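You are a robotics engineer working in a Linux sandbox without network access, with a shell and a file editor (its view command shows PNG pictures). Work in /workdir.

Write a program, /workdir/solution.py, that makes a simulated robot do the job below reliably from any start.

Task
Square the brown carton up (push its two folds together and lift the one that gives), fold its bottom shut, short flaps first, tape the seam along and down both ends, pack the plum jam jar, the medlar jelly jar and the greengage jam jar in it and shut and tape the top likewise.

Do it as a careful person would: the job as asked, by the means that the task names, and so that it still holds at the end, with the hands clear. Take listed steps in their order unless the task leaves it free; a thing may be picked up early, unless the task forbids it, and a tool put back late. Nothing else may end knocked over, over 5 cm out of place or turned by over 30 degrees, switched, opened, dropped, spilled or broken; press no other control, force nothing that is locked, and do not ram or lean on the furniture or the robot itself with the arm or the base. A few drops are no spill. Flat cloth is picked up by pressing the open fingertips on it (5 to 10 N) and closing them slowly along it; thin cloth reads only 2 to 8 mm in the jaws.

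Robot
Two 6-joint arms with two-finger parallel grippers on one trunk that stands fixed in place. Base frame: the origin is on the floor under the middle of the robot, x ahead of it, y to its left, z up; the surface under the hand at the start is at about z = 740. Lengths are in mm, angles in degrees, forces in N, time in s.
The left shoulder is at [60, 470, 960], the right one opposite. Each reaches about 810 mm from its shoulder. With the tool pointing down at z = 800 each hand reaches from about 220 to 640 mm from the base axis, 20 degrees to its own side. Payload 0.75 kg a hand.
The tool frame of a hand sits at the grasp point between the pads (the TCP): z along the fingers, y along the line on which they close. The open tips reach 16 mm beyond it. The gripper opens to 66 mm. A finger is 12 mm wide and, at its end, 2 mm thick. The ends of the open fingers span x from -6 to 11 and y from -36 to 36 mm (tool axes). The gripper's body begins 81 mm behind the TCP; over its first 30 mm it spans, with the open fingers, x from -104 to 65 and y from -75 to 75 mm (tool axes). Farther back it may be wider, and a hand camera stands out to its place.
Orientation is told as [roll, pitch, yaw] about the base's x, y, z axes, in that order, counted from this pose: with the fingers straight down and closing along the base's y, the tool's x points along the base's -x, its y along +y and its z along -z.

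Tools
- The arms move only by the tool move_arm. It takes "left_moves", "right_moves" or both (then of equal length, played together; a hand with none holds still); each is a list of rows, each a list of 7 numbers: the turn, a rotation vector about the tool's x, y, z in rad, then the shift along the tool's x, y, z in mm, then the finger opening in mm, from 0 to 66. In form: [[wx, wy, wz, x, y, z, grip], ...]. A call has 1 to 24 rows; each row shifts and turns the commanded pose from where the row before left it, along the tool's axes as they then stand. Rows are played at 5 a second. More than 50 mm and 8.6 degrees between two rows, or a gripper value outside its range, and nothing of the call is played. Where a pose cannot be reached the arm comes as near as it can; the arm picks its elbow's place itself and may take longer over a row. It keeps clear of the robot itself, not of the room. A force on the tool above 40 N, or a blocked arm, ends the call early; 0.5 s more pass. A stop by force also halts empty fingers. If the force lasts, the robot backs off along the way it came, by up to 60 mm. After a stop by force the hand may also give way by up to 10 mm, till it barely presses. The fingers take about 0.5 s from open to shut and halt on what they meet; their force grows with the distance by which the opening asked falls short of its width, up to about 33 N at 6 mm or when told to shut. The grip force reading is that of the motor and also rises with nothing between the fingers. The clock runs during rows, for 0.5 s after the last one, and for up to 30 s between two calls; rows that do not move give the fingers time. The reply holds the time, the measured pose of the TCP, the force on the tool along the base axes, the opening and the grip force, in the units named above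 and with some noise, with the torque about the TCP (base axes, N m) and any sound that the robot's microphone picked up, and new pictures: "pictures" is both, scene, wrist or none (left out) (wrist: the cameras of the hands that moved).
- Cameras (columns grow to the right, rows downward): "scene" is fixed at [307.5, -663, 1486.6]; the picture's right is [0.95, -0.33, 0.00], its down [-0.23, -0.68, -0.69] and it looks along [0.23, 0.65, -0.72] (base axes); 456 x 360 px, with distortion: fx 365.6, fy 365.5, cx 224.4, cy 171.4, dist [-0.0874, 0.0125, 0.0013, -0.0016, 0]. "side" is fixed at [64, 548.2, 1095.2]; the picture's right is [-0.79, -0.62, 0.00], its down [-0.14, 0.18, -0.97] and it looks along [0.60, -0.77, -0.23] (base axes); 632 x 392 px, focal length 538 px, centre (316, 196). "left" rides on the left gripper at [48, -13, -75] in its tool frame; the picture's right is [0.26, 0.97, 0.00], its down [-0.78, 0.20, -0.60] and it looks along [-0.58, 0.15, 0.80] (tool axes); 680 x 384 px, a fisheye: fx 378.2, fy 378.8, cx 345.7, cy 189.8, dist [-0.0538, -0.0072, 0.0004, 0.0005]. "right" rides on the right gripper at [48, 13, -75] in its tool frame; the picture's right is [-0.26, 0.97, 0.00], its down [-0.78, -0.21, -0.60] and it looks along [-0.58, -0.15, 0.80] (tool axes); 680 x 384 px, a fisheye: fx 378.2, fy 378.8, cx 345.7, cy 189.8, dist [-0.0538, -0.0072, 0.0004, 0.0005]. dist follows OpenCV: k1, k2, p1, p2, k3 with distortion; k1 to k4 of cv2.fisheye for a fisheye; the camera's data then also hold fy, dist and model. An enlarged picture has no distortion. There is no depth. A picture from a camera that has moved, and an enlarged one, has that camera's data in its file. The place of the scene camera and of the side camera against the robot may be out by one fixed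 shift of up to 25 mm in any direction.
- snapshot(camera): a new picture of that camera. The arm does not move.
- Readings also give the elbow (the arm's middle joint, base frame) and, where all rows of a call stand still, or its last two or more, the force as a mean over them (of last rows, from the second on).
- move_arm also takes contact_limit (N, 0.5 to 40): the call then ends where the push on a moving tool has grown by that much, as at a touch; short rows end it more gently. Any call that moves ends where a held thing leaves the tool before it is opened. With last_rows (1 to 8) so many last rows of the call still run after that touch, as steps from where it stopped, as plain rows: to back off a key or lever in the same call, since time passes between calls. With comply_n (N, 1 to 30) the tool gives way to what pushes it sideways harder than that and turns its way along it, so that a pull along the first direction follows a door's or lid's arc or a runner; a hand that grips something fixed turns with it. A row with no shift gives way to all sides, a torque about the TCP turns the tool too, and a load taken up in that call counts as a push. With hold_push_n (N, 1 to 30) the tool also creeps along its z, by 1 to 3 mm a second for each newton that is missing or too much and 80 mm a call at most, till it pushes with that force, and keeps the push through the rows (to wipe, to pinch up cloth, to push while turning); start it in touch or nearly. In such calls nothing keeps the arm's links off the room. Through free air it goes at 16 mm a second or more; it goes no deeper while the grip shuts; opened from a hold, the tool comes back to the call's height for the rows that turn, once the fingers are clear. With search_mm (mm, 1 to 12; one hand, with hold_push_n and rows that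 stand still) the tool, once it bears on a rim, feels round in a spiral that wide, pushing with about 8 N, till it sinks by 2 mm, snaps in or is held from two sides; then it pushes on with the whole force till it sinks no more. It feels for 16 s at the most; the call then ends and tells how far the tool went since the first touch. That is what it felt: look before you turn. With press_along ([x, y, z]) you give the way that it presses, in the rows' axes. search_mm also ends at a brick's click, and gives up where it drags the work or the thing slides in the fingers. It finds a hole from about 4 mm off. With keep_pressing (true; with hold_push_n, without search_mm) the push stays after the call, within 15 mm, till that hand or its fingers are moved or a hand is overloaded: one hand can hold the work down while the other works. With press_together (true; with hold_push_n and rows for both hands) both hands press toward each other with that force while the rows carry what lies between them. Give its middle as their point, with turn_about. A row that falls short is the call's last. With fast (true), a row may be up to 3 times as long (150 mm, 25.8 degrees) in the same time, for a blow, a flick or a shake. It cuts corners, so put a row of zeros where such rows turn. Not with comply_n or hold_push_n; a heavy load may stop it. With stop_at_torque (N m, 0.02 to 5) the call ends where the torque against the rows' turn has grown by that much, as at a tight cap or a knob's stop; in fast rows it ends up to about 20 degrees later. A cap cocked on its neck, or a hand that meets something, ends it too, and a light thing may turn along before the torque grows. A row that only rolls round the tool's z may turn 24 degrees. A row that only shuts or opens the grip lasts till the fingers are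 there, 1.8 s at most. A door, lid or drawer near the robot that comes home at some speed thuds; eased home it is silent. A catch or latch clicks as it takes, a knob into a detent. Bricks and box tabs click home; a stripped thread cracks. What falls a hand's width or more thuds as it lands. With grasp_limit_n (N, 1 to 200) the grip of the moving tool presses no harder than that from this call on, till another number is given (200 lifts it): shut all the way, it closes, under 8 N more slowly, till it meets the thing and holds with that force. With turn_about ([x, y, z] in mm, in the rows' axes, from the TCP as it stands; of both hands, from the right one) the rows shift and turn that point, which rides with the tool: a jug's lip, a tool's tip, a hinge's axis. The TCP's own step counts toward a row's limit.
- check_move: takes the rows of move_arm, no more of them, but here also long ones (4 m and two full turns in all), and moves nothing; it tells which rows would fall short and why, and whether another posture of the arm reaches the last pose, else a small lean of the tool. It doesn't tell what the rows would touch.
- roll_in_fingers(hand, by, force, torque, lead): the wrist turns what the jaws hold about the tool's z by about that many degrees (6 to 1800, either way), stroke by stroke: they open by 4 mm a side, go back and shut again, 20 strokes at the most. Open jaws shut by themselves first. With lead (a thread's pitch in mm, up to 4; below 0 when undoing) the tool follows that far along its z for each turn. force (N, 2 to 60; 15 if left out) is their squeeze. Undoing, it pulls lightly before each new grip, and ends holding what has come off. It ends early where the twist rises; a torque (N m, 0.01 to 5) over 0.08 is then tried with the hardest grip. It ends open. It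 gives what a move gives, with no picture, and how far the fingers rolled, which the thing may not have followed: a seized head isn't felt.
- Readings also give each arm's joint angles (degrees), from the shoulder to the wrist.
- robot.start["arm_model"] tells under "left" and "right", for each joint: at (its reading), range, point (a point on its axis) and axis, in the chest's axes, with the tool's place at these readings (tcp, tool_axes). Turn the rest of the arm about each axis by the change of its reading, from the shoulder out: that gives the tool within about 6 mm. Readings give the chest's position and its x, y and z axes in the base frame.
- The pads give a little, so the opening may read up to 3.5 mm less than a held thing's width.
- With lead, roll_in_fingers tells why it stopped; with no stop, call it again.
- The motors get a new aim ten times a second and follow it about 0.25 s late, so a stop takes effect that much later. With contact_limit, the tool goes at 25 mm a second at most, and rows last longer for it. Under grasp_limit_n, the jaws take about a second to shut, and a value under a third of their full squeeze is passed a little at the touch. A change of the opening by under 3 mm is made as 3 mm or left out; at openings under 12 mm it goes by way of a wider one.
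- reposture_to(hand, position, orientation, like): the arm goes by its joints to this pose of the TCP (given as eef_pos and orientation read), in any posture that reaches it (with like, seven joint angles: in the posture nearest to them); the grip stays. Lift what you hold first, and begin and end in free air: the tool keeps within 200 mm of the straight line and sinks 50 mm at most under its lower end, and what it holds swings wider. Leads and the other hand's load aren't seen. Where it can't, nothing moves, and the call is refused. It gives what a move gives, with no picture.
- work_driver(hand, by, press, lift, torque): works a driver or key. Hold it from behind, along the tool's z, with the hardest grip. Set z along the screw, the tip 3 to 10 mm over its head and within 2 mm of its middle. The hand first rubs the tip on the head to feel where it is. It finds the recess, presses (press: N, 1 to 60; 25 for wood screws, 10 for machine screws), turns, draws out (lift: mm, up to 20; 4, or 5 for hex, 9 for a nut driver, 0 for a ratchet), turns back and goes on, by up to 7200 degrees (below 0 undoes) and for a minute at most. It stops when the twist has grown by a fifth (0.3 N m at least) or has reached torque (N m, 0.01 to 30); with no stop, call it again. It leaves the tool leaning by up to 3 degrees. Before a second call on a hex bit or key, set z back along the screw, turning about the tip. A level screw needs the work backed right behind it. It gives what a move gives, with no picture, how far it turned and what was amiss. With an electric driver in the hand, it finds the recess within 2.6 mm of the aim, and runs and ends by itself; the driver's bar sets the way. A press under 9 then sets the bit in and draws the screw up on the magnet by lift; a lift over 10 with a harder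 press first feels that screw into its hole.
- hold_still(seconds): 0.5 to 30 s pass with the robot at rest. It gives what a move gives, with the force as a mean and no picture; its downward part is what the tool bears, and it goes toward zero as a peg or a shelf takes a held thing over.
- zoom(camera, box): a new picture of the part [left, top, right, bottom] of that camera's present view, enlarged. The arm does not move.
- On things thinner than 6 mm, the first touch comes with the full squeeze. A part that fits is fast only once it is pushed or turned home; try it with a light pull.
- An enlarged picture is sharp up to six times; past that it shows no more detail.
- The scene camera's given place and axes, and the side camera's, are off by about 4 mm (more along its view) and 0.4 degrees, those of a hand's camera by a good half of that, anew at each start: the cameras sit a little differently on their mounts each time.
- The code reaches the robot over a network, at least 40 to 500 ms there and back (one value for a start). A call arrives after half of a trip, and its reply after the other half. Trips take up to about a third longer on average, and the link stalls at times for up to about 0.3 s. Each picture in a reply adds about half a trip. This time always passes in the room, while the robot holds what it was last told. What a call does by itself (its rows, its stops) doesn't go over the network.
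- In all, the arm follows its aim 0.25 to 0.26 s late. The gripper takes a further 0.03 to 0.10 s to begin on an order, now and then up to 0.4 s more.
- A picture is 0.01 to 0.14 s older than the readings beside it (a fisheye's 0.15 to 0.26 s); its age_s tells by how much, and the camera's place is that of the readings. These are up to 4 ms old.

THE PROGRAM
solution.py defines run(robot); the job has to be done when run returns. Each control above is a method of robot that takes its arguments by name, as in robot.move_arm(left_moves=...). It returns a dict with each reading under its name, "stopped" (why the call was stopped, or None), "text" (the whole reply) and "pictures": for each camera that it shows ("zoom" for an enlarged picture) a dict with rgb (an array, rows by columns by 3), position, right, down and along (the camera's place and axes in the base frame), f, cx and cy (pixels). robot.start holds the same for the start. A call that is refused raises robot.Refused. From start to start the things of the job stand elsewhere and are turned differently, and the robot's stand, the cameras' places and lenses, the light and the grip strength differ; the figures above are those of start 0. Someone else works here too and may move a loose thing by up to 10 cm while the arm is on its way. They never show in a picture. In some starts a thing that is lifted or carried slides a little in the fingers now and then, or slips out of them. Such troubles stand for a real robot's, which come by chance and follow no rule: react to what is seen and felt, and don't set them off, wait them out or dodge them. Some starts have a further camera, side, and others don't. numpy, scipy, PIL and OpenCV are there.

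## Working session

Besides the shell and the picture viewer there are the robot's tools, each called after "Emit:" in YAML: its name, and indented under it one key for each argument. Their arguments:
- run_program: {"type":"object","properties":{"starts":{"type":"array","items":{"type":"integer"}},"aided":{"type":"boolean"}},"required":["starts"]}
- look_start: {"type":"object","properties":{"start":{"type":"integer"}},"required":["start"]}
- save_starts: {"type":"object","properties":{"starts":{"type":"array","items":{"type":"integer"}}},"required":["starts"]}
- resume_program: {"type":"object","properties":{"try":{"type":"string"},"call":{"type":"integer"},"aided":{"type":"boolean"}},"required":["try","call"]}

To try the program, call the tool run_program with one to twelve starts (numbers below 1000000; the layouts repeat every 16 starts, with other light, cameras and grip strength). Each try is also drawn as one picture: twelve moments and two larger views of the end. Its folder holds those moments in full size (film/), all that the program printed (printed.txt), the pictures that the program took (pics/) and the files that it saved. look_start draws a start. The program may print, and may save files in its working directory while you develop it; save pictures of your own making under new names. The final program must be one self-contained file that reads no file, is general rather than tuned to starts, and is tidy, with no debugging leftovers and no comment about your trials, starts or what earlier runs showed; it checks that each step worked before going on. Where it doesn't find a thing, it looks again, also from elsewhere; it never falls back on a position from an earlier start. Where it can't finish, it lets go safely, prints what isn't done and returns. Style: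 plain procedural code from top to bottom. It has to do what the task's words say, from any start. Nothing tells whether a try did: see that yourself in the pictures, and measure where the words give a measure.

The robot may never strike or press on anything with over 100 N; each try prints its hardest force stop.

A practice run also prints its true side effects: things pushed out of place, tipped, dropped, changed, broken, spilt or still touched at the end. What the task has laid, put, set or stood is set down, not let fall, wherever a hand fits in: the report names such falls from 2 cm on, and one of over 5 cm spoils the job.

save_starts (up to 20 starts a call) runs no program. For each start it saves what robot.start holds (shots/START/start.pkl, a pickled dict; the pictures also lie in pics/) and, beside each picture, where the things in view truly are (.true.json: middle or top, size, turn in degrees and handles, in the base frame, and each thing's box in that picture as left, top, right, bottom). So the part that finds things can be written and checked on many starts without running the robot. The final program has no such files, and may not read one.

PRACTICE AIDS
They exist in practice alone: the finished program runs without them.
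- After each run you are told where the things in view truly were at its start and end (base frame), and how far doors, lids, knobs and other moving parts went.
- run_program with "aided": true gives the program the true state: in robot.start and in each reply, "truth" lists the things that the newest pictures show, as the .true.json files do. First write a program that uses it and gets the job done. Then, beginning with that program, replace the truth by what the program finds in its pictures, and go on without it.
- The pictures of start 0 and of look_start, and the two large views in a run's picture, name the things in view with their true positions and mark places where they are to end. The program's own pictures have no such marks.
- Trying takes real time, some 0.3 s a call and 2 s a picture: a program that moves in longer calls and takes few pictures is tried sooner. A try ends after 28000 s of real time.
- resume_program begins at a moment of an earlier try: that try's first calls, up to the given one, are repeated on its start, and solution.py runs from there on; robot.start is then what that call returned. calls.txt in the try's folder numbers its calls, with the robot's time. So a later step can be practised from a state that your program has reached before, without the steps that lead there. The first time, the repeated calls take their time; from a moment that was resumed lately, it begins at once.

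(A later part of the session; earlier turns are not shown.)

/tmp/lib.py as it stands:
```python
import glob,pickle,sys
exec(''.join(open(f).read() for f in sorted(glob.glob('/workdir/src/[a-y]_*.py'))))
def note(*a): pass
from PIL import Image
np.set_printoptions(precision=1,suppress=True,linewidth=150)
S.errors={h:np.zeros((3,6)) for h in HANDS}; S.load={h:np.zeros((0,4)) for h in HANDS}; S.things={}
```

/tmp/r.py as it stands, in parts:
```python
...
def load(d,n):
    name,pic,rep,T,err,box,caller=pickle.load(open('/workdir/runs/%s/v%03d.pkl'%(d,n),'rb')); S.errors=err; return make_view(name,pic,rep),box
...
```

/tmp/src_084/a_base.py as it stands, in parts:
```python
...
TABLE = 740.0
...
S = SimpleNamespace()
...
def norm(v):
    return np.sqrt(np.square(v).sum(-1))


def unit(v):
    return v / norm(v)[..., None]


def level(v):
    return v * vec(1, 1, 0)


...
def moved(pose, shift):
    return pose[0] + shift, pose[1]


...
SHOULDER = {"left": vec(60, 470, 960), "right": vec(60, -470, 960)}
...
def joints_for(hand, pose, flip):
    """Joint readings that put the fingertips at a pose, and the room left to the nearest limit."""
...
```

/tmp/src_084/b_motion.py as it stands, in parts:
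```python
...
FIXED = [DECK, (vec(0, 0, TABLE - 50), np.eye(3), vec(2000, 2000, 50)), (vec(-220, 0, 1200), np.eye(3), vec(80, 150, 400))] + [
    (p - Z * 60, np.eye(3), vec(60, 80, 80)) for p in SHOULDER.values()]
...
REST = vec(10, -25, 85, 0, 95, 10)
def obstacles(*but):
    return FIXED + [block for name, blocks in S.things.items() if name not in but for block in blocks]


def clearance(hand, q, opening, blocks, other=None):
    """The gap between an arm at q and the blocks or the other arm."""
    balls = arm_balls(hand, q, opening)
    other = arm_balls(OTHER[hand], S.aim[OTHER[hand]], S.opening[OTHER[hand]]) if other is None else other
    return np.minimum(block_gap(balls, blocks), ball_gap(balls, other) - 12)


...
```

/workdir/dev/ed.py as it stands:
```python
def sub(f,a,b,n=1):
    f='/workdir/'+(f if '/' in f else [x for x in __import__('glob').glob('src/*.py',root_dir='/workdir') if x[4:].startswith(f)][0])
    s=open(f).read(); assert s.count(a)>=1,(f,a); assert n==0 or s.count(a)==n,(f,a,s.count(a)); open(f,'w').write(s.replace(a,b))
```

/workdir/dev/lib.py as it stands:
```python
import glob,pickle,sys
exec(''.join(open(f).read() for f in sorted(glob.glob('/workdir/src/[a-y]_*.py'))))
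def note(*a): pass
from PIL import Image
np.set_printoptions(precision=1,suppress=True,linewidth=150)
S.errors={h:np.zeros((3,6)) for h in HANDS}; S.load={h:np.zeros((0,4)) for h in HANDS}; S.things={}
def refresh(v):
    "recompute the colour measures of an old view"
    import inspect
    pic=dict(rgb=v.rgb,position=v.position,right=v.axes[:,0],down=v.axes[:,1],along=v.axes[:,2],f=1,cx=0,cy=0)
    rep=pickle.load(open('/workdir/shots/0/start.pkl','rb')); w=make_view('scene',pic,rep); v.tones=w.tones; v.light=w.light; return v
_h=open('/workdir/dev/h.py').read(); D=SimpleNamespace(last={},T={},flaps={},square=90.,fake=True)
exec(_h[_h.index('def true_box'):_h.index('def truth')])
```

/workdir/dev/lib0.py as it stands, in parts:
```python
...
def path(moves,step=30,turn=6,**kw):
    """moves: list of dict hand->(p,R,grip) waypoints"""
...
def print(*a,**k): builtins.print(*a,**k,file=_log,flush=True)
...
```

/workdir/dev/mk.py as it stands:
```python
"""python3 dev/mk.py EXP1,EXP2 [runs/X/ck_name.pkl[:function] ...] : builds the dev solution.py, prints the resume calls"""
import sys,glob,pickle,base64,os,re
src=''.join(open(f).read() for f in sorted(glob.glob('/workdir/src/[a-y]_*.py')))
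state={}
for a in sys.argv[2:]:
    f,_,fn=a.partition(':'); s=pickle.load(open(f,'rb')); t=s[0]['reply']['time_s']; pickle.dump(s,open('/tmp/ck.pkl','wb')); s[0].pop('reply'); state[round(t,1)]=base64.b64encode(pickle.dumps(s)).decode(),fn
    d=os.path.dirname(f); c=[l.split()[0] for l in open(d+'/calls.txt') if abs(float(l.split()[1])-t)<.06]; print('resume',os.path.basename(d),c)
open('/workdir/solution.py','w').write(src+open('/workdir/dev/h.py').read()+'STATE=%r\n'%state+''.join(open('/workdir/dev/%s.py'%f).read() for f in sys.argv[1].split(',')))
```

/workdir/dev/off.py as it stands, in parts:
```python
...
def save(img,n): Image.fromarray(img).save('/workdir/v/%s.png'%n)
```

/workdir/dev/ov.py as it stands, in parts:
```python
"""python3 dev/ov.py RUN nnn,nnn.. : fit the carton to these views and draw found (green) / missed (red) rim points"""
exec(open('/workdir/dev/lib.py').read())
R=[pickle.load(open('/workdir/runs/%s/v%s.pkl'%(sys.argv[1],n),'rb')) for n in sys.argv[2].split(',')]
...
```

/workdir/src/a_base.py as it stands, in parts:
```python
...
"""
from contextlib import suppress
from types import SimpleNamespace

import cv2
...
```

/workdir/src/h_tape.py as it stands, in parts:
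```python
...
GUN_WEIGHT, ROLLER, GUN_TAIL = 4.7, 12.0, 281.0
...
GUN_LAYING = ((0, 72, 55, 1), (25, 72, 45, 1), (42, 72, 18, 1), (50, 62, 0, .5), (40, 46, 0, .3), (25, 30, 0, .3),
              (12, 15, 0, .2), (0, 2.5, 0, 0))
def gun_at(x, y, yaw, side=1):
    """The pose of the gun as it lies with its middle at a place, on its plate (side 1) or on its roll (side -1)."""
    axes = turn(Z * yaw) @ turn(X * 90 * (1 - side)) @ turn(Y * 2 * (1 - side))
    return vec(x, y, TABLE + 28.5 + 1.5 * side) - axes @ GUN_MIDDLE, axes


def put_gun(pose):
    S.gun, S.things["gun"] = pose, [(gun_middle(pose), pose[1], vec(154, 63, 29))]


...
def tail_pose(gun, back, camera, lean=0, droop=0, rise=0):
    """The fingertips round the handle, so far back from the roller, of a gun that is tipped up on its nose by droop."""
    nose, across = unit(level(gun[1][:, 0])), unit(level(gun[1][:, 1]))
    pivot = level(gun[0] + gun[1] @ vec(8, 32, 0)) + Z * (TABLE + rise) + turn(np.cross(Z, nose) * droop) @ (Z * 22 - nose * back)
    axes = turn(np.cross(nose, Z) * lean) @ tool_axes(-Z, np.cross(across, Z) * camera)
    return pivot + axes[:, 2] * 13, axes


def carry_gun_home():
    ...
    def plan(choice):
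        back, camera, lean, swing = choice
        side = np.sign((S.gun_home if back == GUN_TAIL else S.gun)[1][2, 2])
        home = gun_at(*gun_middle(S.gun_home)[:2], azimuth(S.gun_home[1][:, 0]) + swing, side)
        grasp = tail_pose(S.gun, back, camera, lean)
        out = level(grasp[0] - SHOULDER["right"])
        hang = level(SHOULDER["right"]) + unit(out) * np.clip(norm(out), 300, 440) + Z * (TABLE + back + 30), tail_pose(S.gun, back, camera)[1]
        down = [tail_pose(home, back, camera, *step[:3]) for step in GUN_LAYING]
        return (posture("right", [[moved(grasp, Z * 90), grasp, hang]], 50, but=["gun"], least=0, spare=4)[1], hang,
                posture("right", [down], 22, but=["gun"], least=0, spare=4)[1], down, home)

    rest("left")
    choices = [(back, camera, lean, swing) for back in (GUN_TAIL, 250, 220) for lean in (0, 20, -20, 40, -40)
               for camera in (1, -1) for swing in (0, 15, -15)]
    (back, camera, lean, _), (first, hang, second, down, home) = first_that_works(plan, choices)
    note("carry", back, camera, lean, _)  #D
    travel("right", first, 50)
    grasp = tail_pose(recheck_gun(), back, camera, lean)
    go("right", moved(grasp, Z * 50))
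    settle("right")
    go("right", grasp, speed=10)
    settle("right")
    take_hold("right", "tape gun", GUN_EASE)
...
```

```bash
cd /workdir; cat > /tmp/t2.py <<'EOF'
exec(open('/workdir/dev/lib.py').read())
s=pickle.load(open('/workdir/runs/086_start1000/ck_a.pkl','rb'))[0]; vars(S).update(s)
S.aim['left']=REST
put_gun(gun_at(419,-525,-25,-1)); S.gun_home=gun_at(420,-508,24,1)
def show(name,poses,op):
    blocks=[b for b in obstacles('gun') if b is not FIXED[1]]
    for flip in (1,-1):
        q,room=map(np.array,zip(*[joints_for('right',p,flip) for p in poses]))
        print('  ',name,flip,'room',np.round(room),'jump',np.abs(np.diff(q,axis=0)).max().round(),'gap',clearance('right',q,op,blocks).round(), 'q6',q[:,5].round())
back=281
for camera in (1,-1):
  for lean in (0,-20):
    print(camera,lean)
    grasp=tail_pose(S.gun,back,camera,lean); out=level(grasp[0]-SHOULDER['right'])
    hang=level(SHOULDER["right"]) + unit(out) * np.clip(norm(out), 300, 440) + Z * (TABLE + back + 30), tail_pose(S.gun, back, camera)[1]
    show('grasp',[moved(grasp,Z*90),grasp,hang],50)
  for swing in (0,15,-15):
    home=gun_at(420,-508,24+swing,1)
    show('down%d'%swing,[tail_pose(home,back,camera,*st[:3]) for st in GUN_LAYING],22)
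print(S.things['carton'])
EOF
python3 /tmp/t2.py
```

```text
1 0
   grasp 1 room [39. 22. 35.] jump 66.0 gap [ 87.  -3. 114.] q6 [28. 28. 28.]
   grasp -1 room [-7. -6. -7.] jump 66.0 gap [ 87.  -3. 114.] q6 [-152. -152. -152.]
1 -20
   grasp 1 room [51. 45. 35.] jump 43.0 gap [ 87.  -2. 114.] q6 [17. 13. 29.]
   grasp -1 room [ 2.  4. -7.] jump 43.0 gap [ 87.  -2. 114.] q6 [-163. -167. -151.]
   down0 1 room [23. 33. 42. 38. 41. 40. 32. 27.] jump 32.0 gap [ 96. 110. 113. 114. 114.  93.  75.  42.] q6 [152. 142. 122.  92.  94. 102. 112. 131.]
   down0 -1 room [-7.  8. 29. 36. 39. 25. 11. -7.] jump 32.0 gap [ 96. 110. 113. 114. 114.  93.  75.  42.] q6 [-28. -38. -58. -88. -86. -78. -68. -49.]
   down15 1 room [28. 48. 53. 52. 52. 48. 38. 30.] jump 26.0 gap [ 98. 110. 112. 113. 113. 112.  88.  61.] q6 [140. 127. 106.  82.  80.  85.  94. 113.]
   down15 -1 room [-7. 13. 35. 50. 41. 25. 11. -7.] jump 26.0 gap [ 98. 110. 112. 113. 113. 112.  88.  61.] q6 [ -40.  -53.  -74.  -98. -100.  -95.  -86.  -67.]
   down-15 1 room [11. 17. 32. 23. 28. 31. 27. 24.] jump 35.0 gap [ 95. 111. 114. 114.  99.  60.  46.  35.] q6 [164. 158. 143. 110. 117. 128. 137. 151.]
   down-15 -1 room [-7.  2. 17. 21. 26. 18.  6. -7.] jump 35.0 gap [ 95. 111. 114. 114.  99.  60.  46.  35.] q6 [-16. -22. -37. -70. -63. -52. -43. -29.]
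-1 0
   grasp 1 room [24. 21. 24.] jump 67.0 gap [ 74.  -3. 114.] q6 [-151. -152. -151.]
   grasp -1 room [-7. -6. -7.] jump 67.0 gap [ 74.  -3. 114.] q6 [29. 28. 29.]
-1 -20
   grasp 1 room [12.  8. 24.] jump 43.0 gap [ 87.  -2. 114.] q6 [-163. -167. -151.]
   grasp -1 room [ 2.  4. -7.] jump 43.0 gap [ 87.  -2. 114.] q6 [17. 13. 29.]
   down0 1 room [27. 59. 43. 38. 41. 40. 32. 27.] jump 32.0 gap [ 95. 110. 113. 114. 114. 114.  79.  53.] q6 [-28. -37. -57. -86. -85. -77. -67. -49.]
   down0 -1 room [-7.  8. 29. 36. 39. 24. 10. -7.] jump 32.0 gap [ 95. 110. 113. 114. 114. 114.  79.  53.] q6 [152. 143. 123.  94.  95. 103. 113. 131.]
   down15 1 room [28. 54. 53. 52. 53. 48. 38. 30.] jump 27.0 gap [ 97. 109. 112. 113. 113. 112.  98.  78.] q6 [-40. -52. -73. -97. -99. -93. -85. -67.]
   down15 -1 room [-7. 13. 35. 50. 41. 25. 11. -7.] jump 27.0 gap [ 97. 109. 112. 113. 113. 112.  98.  78.] q6 [140. 128. 107.  83.  81.  87.  95. 113.]
   down-15 1 room [26. 61. 35. 23. 29. 32. 27. 25.] jump 35.0 gap [ 94. 110. 114. 114. 113. 114.  69.  39.] q6 [-16. -21. -36. -68. -62. -51. -42. -28.]
   down-15 -1 room [-7.  2. 17. 21. 26. 17.  6. -7.] jump 35.0 gap [ 94. 110. 114. 114. 113. 114.  69.  39.] q6 [164. 159. 144. 112. 118. 129. 138. 152.]
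[(array([ 242. , -192.6,  741.8]), array([[ 0.,  1., -0.],
       [-1.,  0., -0.],
       [ 0.,  0., -1.]]), array([100. ,  48. ,   1.8])), (array([ 324.9, -190. ,  741.8]), array([[ 0.,  1., -0.],
       [-1.,  0.,  0.],
       [ 0.,  0.,  1.]]), array([96.2, 35. ,  1.8])), (array([ 159. , -195.2,  741.8]), array([[ 0., -1.,  0.],
       [-1., -0., -0.],
       [ 0.,  0., -1.]]), array([96.2, 35. ,  1.8])), (array([ 246.3, -332.4,  750.1]), array([[ 0.,  1.,  0.],
       [-1.,  0.,  0.],
       [ 0.,  0.,  1.]]), array([100. ,  48. ,   1.8])), (array([ 329.3, -329.9,  750.1]), array([[ 0.,  1., -0.],
       [-1.,  0.,  0.],
       [ 0.,  0.,  1.]]), array([96.2, 35. ,  1.8])), (array([ 163.4, -335. ,  750.1]), array([[ 0., -1.,  0.],
       [-1., -0.,  0.],
       [ 0., -0., -1.]]), array([96.2, 35. ,  1.8])), (array([ 241. , -162.5,  747.7]), array([[ 0.,  1., -0.],
       [-1.,  0.,  0.],
       [ 0.,  0.,  1.]]), array([70. , 44.5,  1.8])), (array([ 320.5, -160. ,  747.7]), array([[ 0.,  1., -0.],
       [-1.,  0.,  0.],
       [ 0.,  0.,  1.]]), array([66.2, 35. ,  1.8])), (array([ 161.6, -165. ,  747.7]), array([[ 0., -1.,  0.],
       [-1., -0., -0.],
       [ 0., -0., -1.]]), array([66.2, 35. ,  1.8])), (array([ 247.3, -362.5,  744.2]), array([[ 0.,  1.,  0.],
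       [-1.,  0., -0.],
       [ 0.,  0., -1.]]), array([70. , 44.5,  1.8])), (array([ 326.7, -360.1,  744.2]), array([[ 0.,  1., -0.],
       [-1.,  0.,  0.],
       [ 0.,  0.,  1.]]), array([66.2, 35. ,  1.8])), (array([ 167.8, -365. ,  744.2]), array([[ 0., -1.,  0.],
       [-1., -0., -0.],
       [ 0.,  0., -1.]]), array([66.2, 35. ,  1.8]))]
```

```bash
cd /workdir; python3 - <<'EOF'
exec(open('/workdir/dev/ed.py').read())
sub('h_','back, camera, lean, swing = choice','back, least, lean, camera, swing = choice')
sub('h_','50, but=["gun"], least=0, spare=4)[1], hang','50, but=["gun"], least=least, spare=4)[1], hang')
sub('h_','''    choices = [(back, camera, lean, swing) for back in (GUN_TAIL, 250, 220) for lean in (0, 20, -20, 40, -40)
               for camera in (1, -1) for swing in (0, 15, -15)]
    (back, camera, lean, _), (first''','''    choices = product((GUN_TAIL, 250, 220), (28, 0, -8), (0, 20, -20, 40, -40), (1, -1), (0, 15, -15))
    (back, _, lean, camera, _), (first''')
sub('a_','from contextlib import suppress\n','from contextlib import suppress\nfrom itertools import product\n')
EOF
grep -n "product" src/*.py | head; python3 dev/mk.py yt,x34
```

```text
src/a_base.py:7:from itertools import product
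src/h_tape.py:225:    choices = product((GUN_TAIL, 250, 220), (28, 0, -8), (0, 20, -20, 40, -40), (1, -1), (0, 15, -15))
```

Emit:
run_program:
  starts: [15,1000]
  aided: true

```text
start 15: the program ran to its end; ended at 384 s after 216 calls; force stops 0; side effects: none; picture: runs/087_start15/film.png
truly, at the start (base frame, mm): brown carton middle [305.0, -30.0, 742.0], turned -90.0 degrees; plum jam jar middle [423.0, 109.0, 772.0], turned -175.0 degrees; brown carton inside top [263.0, -30.0, 813.0], turned -90.0 degrees; medlar jelly jar middle [442.0, 321.0, 772.0], turned -161.0 degrees; greengage jam jar middle [529.0, 125.0, 772.0], turned -35.0 degrees; brown carton left wall middle [305.0, 0.0, 748.0], turned to 2.0 degrees (shut 90.0, open 0.0); brown carton left bottom flap middle [225.0, 0.0, 748.0], turned to 0.0 degrees (shut 90.0, open 0.0); brown carton front bottom flap middle [221.0, -30.0, 742.0], turned to 0.0 degrees (shut 90.0, open 0.0); brown carton back wall middle [305.0, -170.0, 751.0], turned to 178.0 degrees (shut 90.0, open 0.0); brown carton back bottom flap middle [221.0, -170.0, 751.0], turned to 0.0 degrees (shut 90.0, open 0.0); brown carton left top flap middle [385.0, 0.0, 748.0], turned to 0.0 degrees (shut 90.0, open 0.0); brown carton front top flap middle [389.0, -30.0, 742.0], turned to 0.0 degrees (shut 90.0, open 0.0); brown carton right wall middle [305.0, -200.0, 744.0], turned to 2.0 degrees (shut 90.0, open 0.0); brown carton back top flap middle [389.0, -170.0, 751.0], turned to 0.0 degrees (shut 90.0, open 0.0); brown carton right bottom flap middle [225.0, -200.0, 744.0], turned to -0.0 degrees (shut 90.0, open 0.0); brown carton right top flap middle [385.0, -200.0, 744.0], turned to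 -0.0 degrees (shut 90.0, open 0.0)
truly, at the end (base frame, mm): plum jam jar middle [423.0, 109.0, 772.0], turned -175.0 degrees; brown carton inside top [263.0, -30.0, 813.0], turned -90.0 degrees; medlar jelly jar middle [442.0, 321.0, 772.0], turned -161.0 degrees; greengage jam jar middle [529.0, 125.0, 772.0], turned -35.0 degrees; red tape gun middle [386.0, -441.0, 769.0], turned 25.0 degrees; brown carton right wall middle [305.0, -200.0, 744.0], turned to 2.0 degrees (shut 90.0, open 0.0); brown carton right top flap middle [385.0, -200.0, 744.0], turned to -0.0 degrees (shut 90.0, open 0.0); brown carton back wall middle [305.0, -170.0, 751.0], turned to 178.0 degrees (shut 90.0, open 0.0); brown carton right bottom flap middle [225.0, -200.0, 744.0], turned to -0.0 degrees (shut 90.0, open 0.0); brown carton back top flap middle [389.0, -170.0, 751.0], turned to 0.0 degrees (shut 90.0, open 0.0); brown carton back bottom flap middle [221.0, -170.0, 751.0], turned to 0.0 degrees (shut 90.0, open 0.0); brown carton front top flap middle [389.0, -30.0, 742.0], turned to 0.0 degrees (shut 90.0, open 0.0)
truly, parts that move: brown carton left wall turns from 90 (shut) to 0 (open) degrees: 2 at the start, 2 to 2 on the way, 2 at the end; brown carton left bottom flap turns from 90 (shut) to 0 (open) degrees: 0 at the start, 0 to 0 on the way, 0 at the end; brown carton front bottom flap turns from 90 (shut) to 0 (open) degrees: 0 at the start, 0 to 0 on the way, 0 at the end; brown carton back wall turns from 90 (shut) to 0 (open) degrees: 178 at the start, 178 to 178 on the way, 178 at the end; brown carton back bottom flap turns from 90 (shut) to 0 (open) degrees: 0 at the start, 0 to 0 on the way, 0 at the end; brown carton left top flap turns from 90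 (shut) to 0 (open) degrees: 0 at the start, 0 to 0 on the way, 0 at the end; brown carton front top flap turns from 90 (shut) to 0 (open) degrees: 0 at the start, 0 to 0 on the way, 0 at the end; brown carton right wall turns from 90 (shut) to 0 (open) degrees: 2 at the start, 2 to 2 on the way, 2 at the end

start 1000: the program ran to its end; ended at 411 s after 213 calls; force stops 0; side effects: none; picture: runs/087_start1000/film.png
truly, at the start (base frame, mm): brown carton middle [244.0, -193.0, 742.0], turned -90.0 degrees; plum jam jar middle [376.0, -17.0, 772.0], turned 174.0 degrees; brown carton inside top [202.0, -193.0, 813.0], turned -90.0 degrees; medlar jelly jar middle [478.0, 169.0, 772.0], turned -24.0 degrees; greengage jam jar middle [324.0, 157.0, 772.0], turned -11.0 degrees; brown carton back top flap middle [329.0, -332.0, 751.0], turned to 0.0 degrees (shut 90.0, open 0.0); brown carton front top flap middle [328.0, -192.0, 742.0], turned to 0.0 degrees (shut 90.0, open 0.0); brown carton left top flap middle [324.0, -162.0, 748.0], turned to 0.0 degrees (shut 90.0, open 0.0); brown carton back wall middle [245.0, -333.0, 751.0], turned to 178.0 degrees (shut 90.0, open 0.0); brown carton left wall middle [244.0, -163.0, 748.0], turned to 2.0 degrees (shut 90.0, open 0.0); brown carton back bottom flap middle [161.0, -333.0, 751.0], turned to 0.0 degrees (shut 90.0, open 0.0); brown carton left bottom flap middle [164.0, -163.0, 748.0], turned to 0.0 degrees (shut 90.0, open 0.0); brown carton front bottom flap middle [160.0, -193.0, 742.0], turned to 0.0 degrees (shut 90.0, open 0.0); red tape gun middle [419.0, -515.0, 769.0], turned 22.0 degrees; leaflet middle [729.0, -209.0, 873.0], turned -93.0 degrees
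truly, at the end (base frame, mm): brown carton middle [245.0, -192.0, 742.0], turned -91.0 degrees; plum jam jar middle [376.0, -17.0, 772.0], turned 174.0 degrees; brown carton inside top [203.0, -192.0, 813.0], turned -91.0 degrees; medlar jelly jar middle [478.0, 169.0, 772.0], turned -24.0 degrees; greengage jam jar middle [324.0, 157.0, 772.0], turned -11.0 degrees; red tape gun middle [420.0, -513.0, 769.0], turned 23.0 degrees; brown carton back top flap middle [327.0, -334.0, 751.0], turned to 0.0 degrees (shut 90.0, open 0.0); brown carton back wall middle [243.0, -332.0, 751.0], turned to 178.0 degrees (shut 90.0, open 0.0); brown carton back bottom flap middle [159.0, -331.0, 751.0], turned to 0.0 degrees (shut 90.0, open 0.0); brown carton front top flap middle [329.0, -194.0, 742.0], turned to 0.0 degrees (shut 90.0, open 0.0); brown carton left top flap middle [325.0, -163.0, 748.0], turned to 0.0 degrees (shut 90.0, open 0.0); brown carton left wall middle [245.0, -162.0, 748.0], turned to 2.0 degrees (shut 90.0, open 0.0); brown carton front bottom flap middle [161.0, -191.0, 742.0], turned to 0.0 degrees (shut 90.0, open 0.0); brown carton left bottom flap middle [165.0, -161.0, 748.0], turned to 0.0 degrees (shut 90.0, open 0.0)
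truly, parts that move: brown carton back top flap turns from 90 (shut) to 0 (open) degrees: 0 at the start, 0 to 0 on the way, 0 at the end; brown carton front top flap turns from 90 (shut) to 0 (open) degrees: 0 at the start, 0 to 0 on the way, 0 at the end; brown carton left top flap turns from 90 (shut) to 0 (open) degrees: 0 at the start, 0 to 0 on the way, 0 at the end; brown carton back wall turns from 90 (shut) to 0 (open) degrees: 178 at the start, 178 to 178 on the way, 178 at the end; brown carton left wall turns from 90 (shut) to 0 (open) degrees: 2 at the start, 2 to 2 on the way, 2 at the end; brown carton back bottom flap turns from 90 (shut) to 0 (open) degrees: 0 at the start, 0 to 0 on the way, 0 at the end; brown carton left bottom flap turns from 90 (shut) to 0 (open) degrees: 0 at the start, 0 to 0 on the way, 0 at the end; brown carton front bottom flap turns from 90 (shut) to 0 (open) degrees: 0 at the start, 0 to 0 on the way, 0 at the end
```

```bash
cd /workdir; for s in 15 1000; do grep -E "FLIP|carry|TROUBLE|STOP" runs/087_start$s/log.txt | tr '\n' ' '; echo; done; ls runs/084_start1001/ runs/084_start1001/film; ls runs/084_start1001/pics | tail -8; cat dev/pm.py; python3 -c "
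from PIL import Image; import glob
for f in sorted(glob.glob('/workdir/runs/084_start1001/film/*.png'))[-4:]: print(f, Image.open(f).size)
print(Image.open('/workdir/runs/084_start1001/film.png').size)"; tail -30 runs/084_start1001/calls.txt | cut -c1-100
```

```text
FLIP 0 (399 -439) 10.5 -1 carry 281 -1 -20 15 STOP (right hand out of reach, approached as far as the arm can: row 6 (row 6: the arm would meet the robot's body; short by 8.0 mm and 2.0 degrees)) FLIP 1 (399 -439) 10.5 1 carry 281 1 -20 15 FLIP 2 (389 -459) -40 -1 carry 281 -1 0 0 FLIP 3 (399 -439) 10.5 1 carry 281 1 0 15 
FLIP 0 (422 -514) 23 -1 carry 281 1 0 0 FLIP 1 (422 -514) 23 1 carry 281 1 0 0 FLIP 2 (412 -534) -27 -1 carry 281 1 0 0 FLIP 3 (422 -514) 23 1 carry 281 1 0 0 
runs/084_start1001/:
calls.txt
film
film.png
pics
printed.txt
solution.py

runs/084_start1001/film:
00_0s.png
01_49s.png
02_91s.png
03_153s.png
04_247s.png
05_347s.png
06_535s.png
07_699s.png
08_864s.png
09_1067s.png
10_1248s.png
11_1478s.png
984_left.json
984_left.png
987_left.json
987_left.png
991_right.json
991_right.png
994_right.json
994_right.png
"""python3 dev/pm.py RUN cols scale n,n,n : montage of a run's own pictures -> v/a.png"""
import sys,glob
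from PIL import Image,ImageDraw
d,cols,sc=sys.argv[1],int(sys.argv[2]),float(sys.argv[3])
fs=[glob.glob('/workdir/runs/%s/pics/%s_*.png'%(d,n))[0] for n in sys.argv[4].split(',')]
w,h=int(680*sc),int(384*sc); M=Image.new('RGB',(w*cols,h*((len(fs)+cols-1)//cols)))
for i,f in enumerate(fs):
    im=Image.open(f).convert('RGB').resize((w,h),Image.LANCZOS); ImageDraw.Draw(im).text((4,4),f.split('/')[-1],fill='yellow'); M.paste(im,(i%cols*w,i//cols*h))
M.save('/workdir/v/a.png')
/workdir/runs/084_start1001/film/08_864s.png (640, 400)
/workdir/runs/084_start1001/film/09_1067s.png (640, 400)
/workdir/runs/084_start1001/film/10_1248s.png (640, 400)
/workdir/runs/084_start1001/film/11_1478s.png (640, 400)
(1280, 1000)
904 1428.8 s move_arm
905 1430.6 s move_arm
906 1431.6 s move_arm
907 1433.6 s move_arm
908 1435.2 s move_arm
909 1439.4 s move_arm
910 1444.8 s move_arm
911 1445.9 s hold_still
912 1446.0 s snapshot
913 1447.1 s hold_still
914 1447.2 s snapshot
915 1450.8 s move_arm
916 1453.2 s move_arm
917 1454.3 s hold_still
918 1454.3 s snapshot
919 1457.6 s move_arm
920 1458.7 s hold_still
921 1458.8 s snapshot
922 1460.5 s move_arm
923 1461.5 s hold_still
924 1461.6 s snapshot
925 1466.3 s move_arm
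926 1469.7 s move_arm
927 1470.8 s hold_still
928 1470.8 s snapshot
929 1473.2 s move_arm
930 1474.2 s hold_still
931 1474.3 s snapshot
932 1475.3 s move_arm
933 1477.5 s move_arm
```

```bash
cd /workdir; cat runs/084_start1001/pics/984_left.json; grep -n "^def face" -A22 src/d_looking.py; python3 - <<'EOF'
import json,glob,numpy as np
for f in sorted(glob.glob('/workdir/runs/084_start1001/pics/*.json'))[-22:]:
    j=json.load(open(f)); a=np.array(j['along']); p=np.array(j['position'])
    print(f[-16:],np.round(p),round(-np.degrees(np.arcsin(a[2]))),round(np.degrees(np.arctan2(-a[1],-a[0]))))
EOF
```

```text
{"position": [279.9, -36.7, 1104.3], "right": [-0.9596, 0.2456, -0.137], "down": [0.2649, 0.9531, -0.1463], "along": [0.0946, -0.1768, -0.9797], "f": 378.2, "cx": 345.7, "cy": 189.8, "fy": 378.8, "dist": [-0.0538, -0.0072, 0.0004, 0.0005], "model": "fisheye", "age_s": 0.186}30:def face(hand, target, bearing, elevation, distance):
31-    """Takes a hand to where its camera faces a target, as nearly from the given side as it can."""
32-    best, blocks = (-1e9, None), obstacles()
33-    for swing in (0, -20, 20, -45, 45):
34-        for rise in (0, 12, -12):
35-            for roll in range(0, 360, 30):
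36-                pose = camera_pose(hand, target, heading(bearing + swing), min(elevation + rise, 88), distance, roll)
37-                q, room = joints_for(hand, pose, 1)
38-                score = -abs(swing) - abs(rise) - .1 * np.abs(q - S.aim[hand]).sum()
39-                if room > 8 and score > best[0] and clearance(hand, q, 66, blocks) > 25:
40-                    best = score, q
41-    if best[1] is None:
42-        raise Unreachable("the %s hand finds no place to look from" % hand)
43-    travel(hand, best[1], 66)
44-
45-
46-def put_carton(box):
47-    S.box, S.things["carton"] = box, panels(box)
48-
49-
50-def fit_carton(views, box, doubt, flaps=None):
51-    """Fits a carton on the table to the views.
52-
s/874_right.json [ 320. -304. 1099.] 54 -99
s/877_right.json [ 407. -536. 1073.] 72 152
s/880_right.json [ 502. -615.  926.] 53 -5
s/891_right.json [ 500. -612. 1038.] 54 -6
s/895_right.json [ 456. -250. 1056.] 9 -126
cs/898_left.json [227. -48. 966.] 23 167
s/915_right.json [ 414. -224. 1065.] 10 -128
s/919_right.json [ 413. -226. 1063.] 8 -126
s/929_right.json [ 169.  -98. 1047.] 2 -130
s/932_right.json [ 115.  -74. 1011.] -3 -128
s/936_right.json [ 54. -46. 930.] -1 -124
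s/941_right.json [ 71. -53. 932.] -1 -116
s/948_right.json [ 75. -53. 930.] 0 -118
s/951_right.json [ 80. -59. 916.] 2 -111
s/954_right.json [ 87. -63. 914.] 0 -110
cs/974_left.json [ 328.   80. 1112.] 56 95
s/976_right.json [ 323. -300. 1100.] 55 -99
cs/980_left.json [156. 110. 999.] 43 122
cs/984_left.json [ 280.  -37. 1104.] 78 118
cs/987_left.json [ 389.  -88. 1100.] 78 117
s/991_right.json [ 519. -324. 1028.] 50 -67
s/994_right.json [ 403. -539. 1073.] 73 150
```

```bash
cd /workdir; cat > dev/tc.py <<'EOF'
"""python3 dev/tc.py RUNPREFIX s,s,s : last tape-check pictures (near, top, far) of bottom and top of each start -> v/a.png"""
import sys,glob,json,os,numpy as np
from PIL import Image,ImageDraw
rows=[]
for s in sys.argv[2].split(','):
    fs=sorted(glob.glob('/workdir/runs/%s_start%s/pics/*.json'%(sys.argv[1],s)),key=lambda f:int(os.path.basename(f).split('_')[0]))
    L=[]
    for f in fs:
        j=json.load(open(f)); a=np.array(j['along']); p=np.array(j['position']); e=-np.degrees(np.arcsin(a[2])); hit=p+a*270
        L.append((f,'left' in f[-12:],e,hit,p))
    checks=[]
    for i,(f,left,e,hit,p) in enumerate(L):
        if left and 20<e<60 and abs(hit[2]-815)<22 and np.hypot(hit[0]-265,hit[1]+58)<50:
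            if checks and checks[-1]['end']>=i-1 and not checks[-1]['top']: checks[-1]['near']=f; checks[-1]['end']=i; continue
            checks.append(dict(near=f,top=[],far=None,end=i))
        elif checks and checks[-1]['end']==i-1:
            c=checks[-1]
            if left and e>58 and abs(hit[2]-840)<22 and not c['far']: c['top'].append(f); c['end']=i
            elif not left and c['top'] and abs(hit[2]-815)<25 and np.hypot(hit[0]-448,hit[1]+142)<60: c['far']=f; c['end']=i
    full=[c for c in checks if c['far']]
    print(s,[(os.path.basename(c['near']).split('_')[0],len(c['top']),bool(c['far'])) for c in checks])
    n=lambda c:int(os.path.basename(c['near']).split('_')[0])
    top=full[-1]; rest=[c for c in full if n(c)<n(top)-200]
    gaps=[c for c,d in zip(full,full[1:]) if n(d)-n(c)>250]
    bottom=(gaps or rest or full)[-1]
    rows.append((s,[bottom['near'],bottom['top'][0],bottom['far'],top['near'],top['top'][0],top['far']]))
w,h=300,240; M=Image.new('RGB',(w*6,h*len(rows)))
for r,(s,fs) in enumerate(rows):
    for k,f in enumerate(fs):
        im=Image.open(f[:-4]+'png').convert('RGB').crop((106,0,586,384)).resize((w,h),Image.LANCZOS); ImageDraw.Draw(im).text((4,4),s+' '+os.path.basename(f)[:-5],fill='blue'); M.paste(im,(k*w,r*h))
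M.save('/workdir/v/a.png')
EOF
python3 dev/tc.py 084 1001,1002,1003,1004,1005
```

```text
1001 [('980', 2, True)]
1002 [('989', 2, True)]
1003 [('957', 2, True)]
1004 [('928', 2, True)]
1005 [('978', 2, True)]
```

View /workdir/v/a.png

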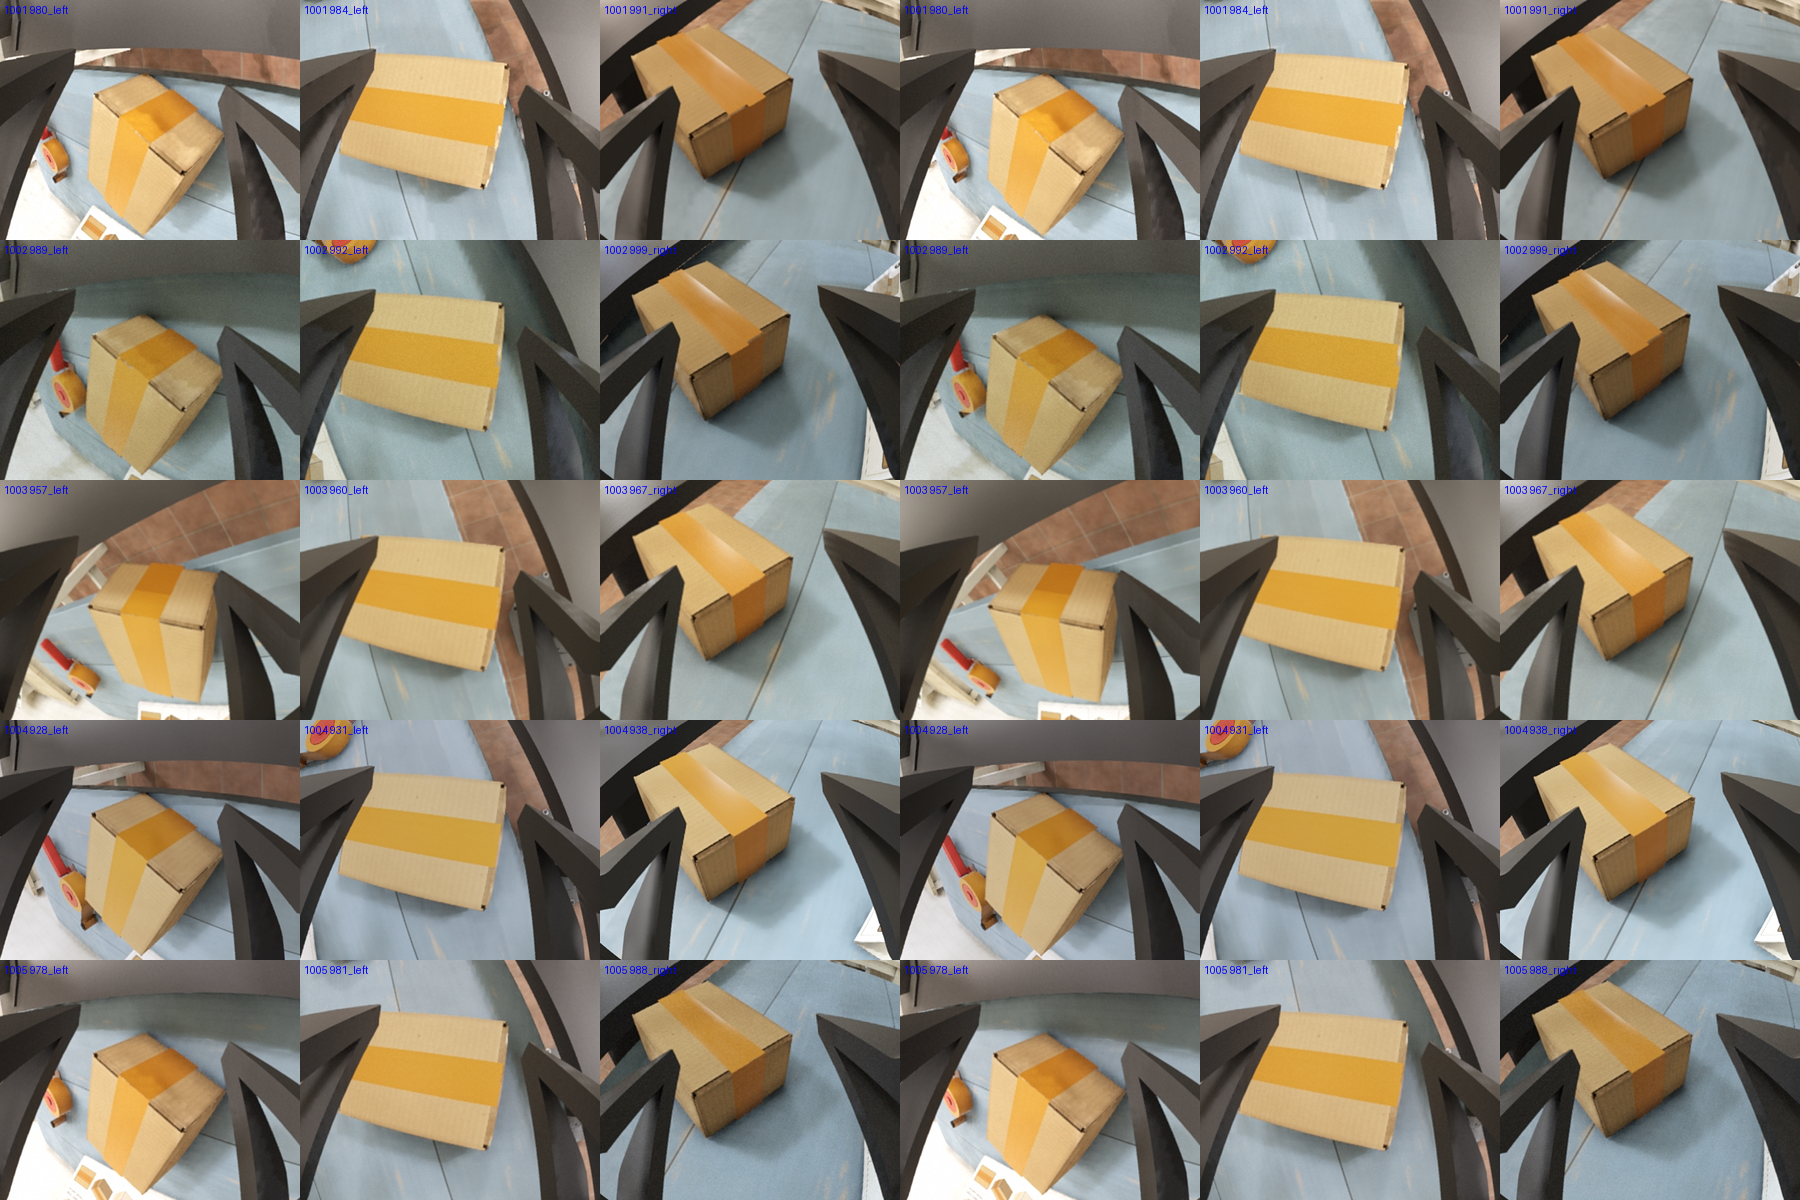

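```bash
cd /workdir; ls runs/084_start1001/pics/*.png | xargs -n1 basename | sort -n | tr '\n' ' '; echo; python3 - <<'EOF'
import json,glob,os,numpy as np
fs=sorted(glob.glob('/workdir/runs/084_start1001/pics/*.json'),key=lambda f:int(os.path.basename(f).split('_')[0]))
for f in fs:
    n=int(os.path.basename(f).split('_')[0])
    if 440<n<600:
        j=json.load(open(f)); a=np.array(j['along']); p=np.array(j['position'])
        print(f[-16:],np.round(p),round(-np.degrees(np.arcsin(a[2]))),np.round(p+a*270))
EOF
```

```text
000_left.png 000_right.png 000_scene.png 000_side.png 004_left.png 008_left.png 014_right.png 017_right.png 023_left.png 027_left.png 031_left.png 038_left.png 041_left.png 045_left.png 051_right.png 055_right.png 058_right.png 063_right.png 068_right.png 072_right.png 083_left.png 108_left.png 133_right.png 155_left.png 157_right.png 160_left.png 164_left.png 167_left.png 175_right.png 200_left.png 220_left.png 222_right.png 249_left.png 251_right.png 254_left.png 257_left.png 261_left.png 265_left.png 268_left.png 272_left.png 276_left.png 280_left.png 286_right.png 289_right.png 292_right.png 296_right.png 299_right.png 303_right.png 306_right.png 310_right.png 317_left.png 319_right.png 354_left.png 356_right.png 361_left.png 381_left.png 383_right.png 389_left.png 391_right.png 425_left.png 447_right.png 466_left.png 468_right.png 472_right.png 475_right.png 486_right.png 490_right.png 493_left.png 513_right.png 517_right.png 528_right.png 531_right.png 535_right.png 543_right.png 548_right.png 554_right.png 557_right.png 560_right.png 584_left.png 586_right.png 590_left.png 594_left.png 597_left.png 601_right.png 604_right.png 613_left.png 615_right.png 645_left.png 647_right.png 659_left.png 672_right.png 690_left.png 706_right.png 721_left.png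 733_right.png 746_left.png 750_left.png 752_right.png 761_left.png 763_right.png 790_left.png 792_right.png 798_left.png 800_right.png 834_left.png 853_right.png 872_left.png 874_right.png 877_right.png 880_right.png 891_right.png 895_right.png 898_left.png 915_right.png 919_right.png 929_right.png 932_right.png 936_right.png 941_right.png 948_right.png 951_right.png 954_right.png 974_left.png 976_right.png 980_left.png 984_left.png 987_left.png 991_right.png 994_right.png 
s/447_right.json [ 307. -242. 1079.] 78 [ 280. -195.  814.]
cs/466_left.json [ 316.   70. 1175.] 57 [323. -76. 948.]
s/468_right.json [ 312. -318. 1170.] 54 [ 336. -162.  951.]
s/472_right.json [ 407. -540. 1071.] 72 [ 480. -579.  814.]
s/475_right.json [ 499. -620.  925.] 53 [ 338. -604.  709.]
s/486_right.json [ 498. -620. 1037.] 54 [ 340. -602.  819.]
s/490_right.json [ 466. -250. 1119.] 10 [ 607.  -24. 1072.]
cs/493_left.json [ 222.  -65. 1039.] 23 [ 465. -111.  932.]
s/513_right.json [ 422. -228. 1139.] 11 [ 569.   -7. 1089.]
s/517_right.json [ 418. -228. 1140.] 9 [ 559.   -2. 1098.]
s/528_right.json [ 158. -114. 1117.] 2 [ 329.   95. 1106.]
s/531_right.json [ 103.  -92. 1080.] -4 [ 258.  128. 1100.]
s/535_right.json [  43.  -67. 1001.] -2 [ 176.  168. 1013.]
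s/543_right.json [ 46. -70. 987.] -5 [ 193.  156. 1011.]
s/548_right.json [ 65. -77. 994.] -3 [ 164.  174. 1006.]
s/554_right.json [  66.  -75. 1001.] -1 [ 164.  176. 1005.]
s/557_right.json [ 69. -78. 991.] 2 [151. 178. 981.]
s/560_right.json [ 74. -81. 991.] 3 [146. 179. 976.]
cs/584_left.json [ 327.   76. 1178.] 56 [338. -73. 953.]
s/586_right.json [ 320. -311. 1171.] 54 [ 346. -154.  952.]
cs/590_left.json [ 146.  103. 1064.] 44 [257. -56. 876.]
cs/594_left.json [ 275.  -39. 1171.] 79 [303. -81. 906.]
cs/597_left.json [ 387.  -86. 1168.] 78 [ 415. -133.  904.]
```

```bash
cd /workdir; cat > dev/tc.py <<'EOF'
"""python3 dev/tc.py RUNPREFIX s,s,s : last tape-check pictures (near, top, far) of bottom and top of each start -> v/a.png"""
import sys,glob,json,os,numpy as np
from PIL import Image,ImageDraw
rows=[]
for s in sys.argv[2].split(','):
    fs=sorted(glob.glob('/workdir/runs/%s_start%s/pics/*.json'%(sys.argv[1],s)),key=lambda f:int(os.path.basename(f).split('_')[0]))
    L=[]
    for f in fs:
        j=json.load(open(f)); a=np.array(j['along']); p=np.array(j['position'])
        L.append((f,'left' in f[-12:],-np.degrees(np.arcsin(a[2])),p+a*270))
    row=[]
    for up in (68,0):
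        checks=[]
        for i,(f,left,e,hit) in enumerate(L):
            hit=hit-[0,0,up]; on=checks and checks[-1]['end']==i-1
            if left and 20<e<60 and abs(hit[2]-812)<22 and np.hypot(hit[0]-265,hit[1]+58)<55:
                if on and not checks[-1]['top']: checks[-1].update(near=f,end=i)
                else: checks.append(dict(near=f,top=[],far=None,end=i))
            elif on:
                c=checks[-1]
                if left and e>58 and abs(hit[2]-838)<22 and not c['far']: c['top'].append(f); c['end']=i
                elif not left and c['top'] and abs(hit[2]-815)<25 and np.hypot(hit[0]-448,hit[1]+142)<60: c.update(far=f,end=i)
        print(s,up,[(os.path.basename(c['near']).split('_')[0],len(c['top']),bool(c['far'])) for c in checks])
        full=[c for c in checks if c['far']]
        row+=[full[-1]['near'],full[-1]['top'][-1],full[-1]['far']] if full else [None]*3
    rows.append((s,row))
w,h=250,200; M=Image.new('RGB',(w*6,h*len(rows)))
for r,(s,fs) in enumerate(rows):
    for k,f in enumerate(fs):
        if not f: continue
        im=Image.open(f[:-4]+'png').convert('RGB').crop((126,16,566,368)).resize((w,h),Image.LANCZOS); ImageDraw.Draw(im).text((4,4),s+' '+os.path.basename(f)[:-5],fill='blue'); M.paste(im,(k*w,r*h))
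M.save('/workdir/v/a.png')
EOF
python3 dev/tc.py 084 1001,1002,1003,1004,1005,1006,1007,1008,1009
```

```text
1001 68 [('590', 2, True)]
1001 0 [('980', 2, True)]
1002 68 [('026', 0, False), ('604', 2, True)]
1002 0 [('989', 2, True)]
1003 68 [('573', 1, True)]
1003 0 [('957', 2, True)]
1004 68 [('550', 2, True)]
1004 0 [('928', 2, True)]
1005 68 [('589', 2, True)]
1005 0 [('978', 2, True)]
1006 68 [('610', 1, True)]
1006 0 [('988', 2, True), ('1060', 2, True), ('1177', 2, True)]
1007 68 [('545', 1, True)]
1007 0 [('191', 0, False), ('199', 1, False), ('955', 2, True)]
1008 68 [('571', 0, False), ('632', 0, False), ('739', 2, True)]
1008 0 [('1136', 2, True)]
1009 68 [('576', 1, True)]
1009 0 [('950', 2, True)]
```

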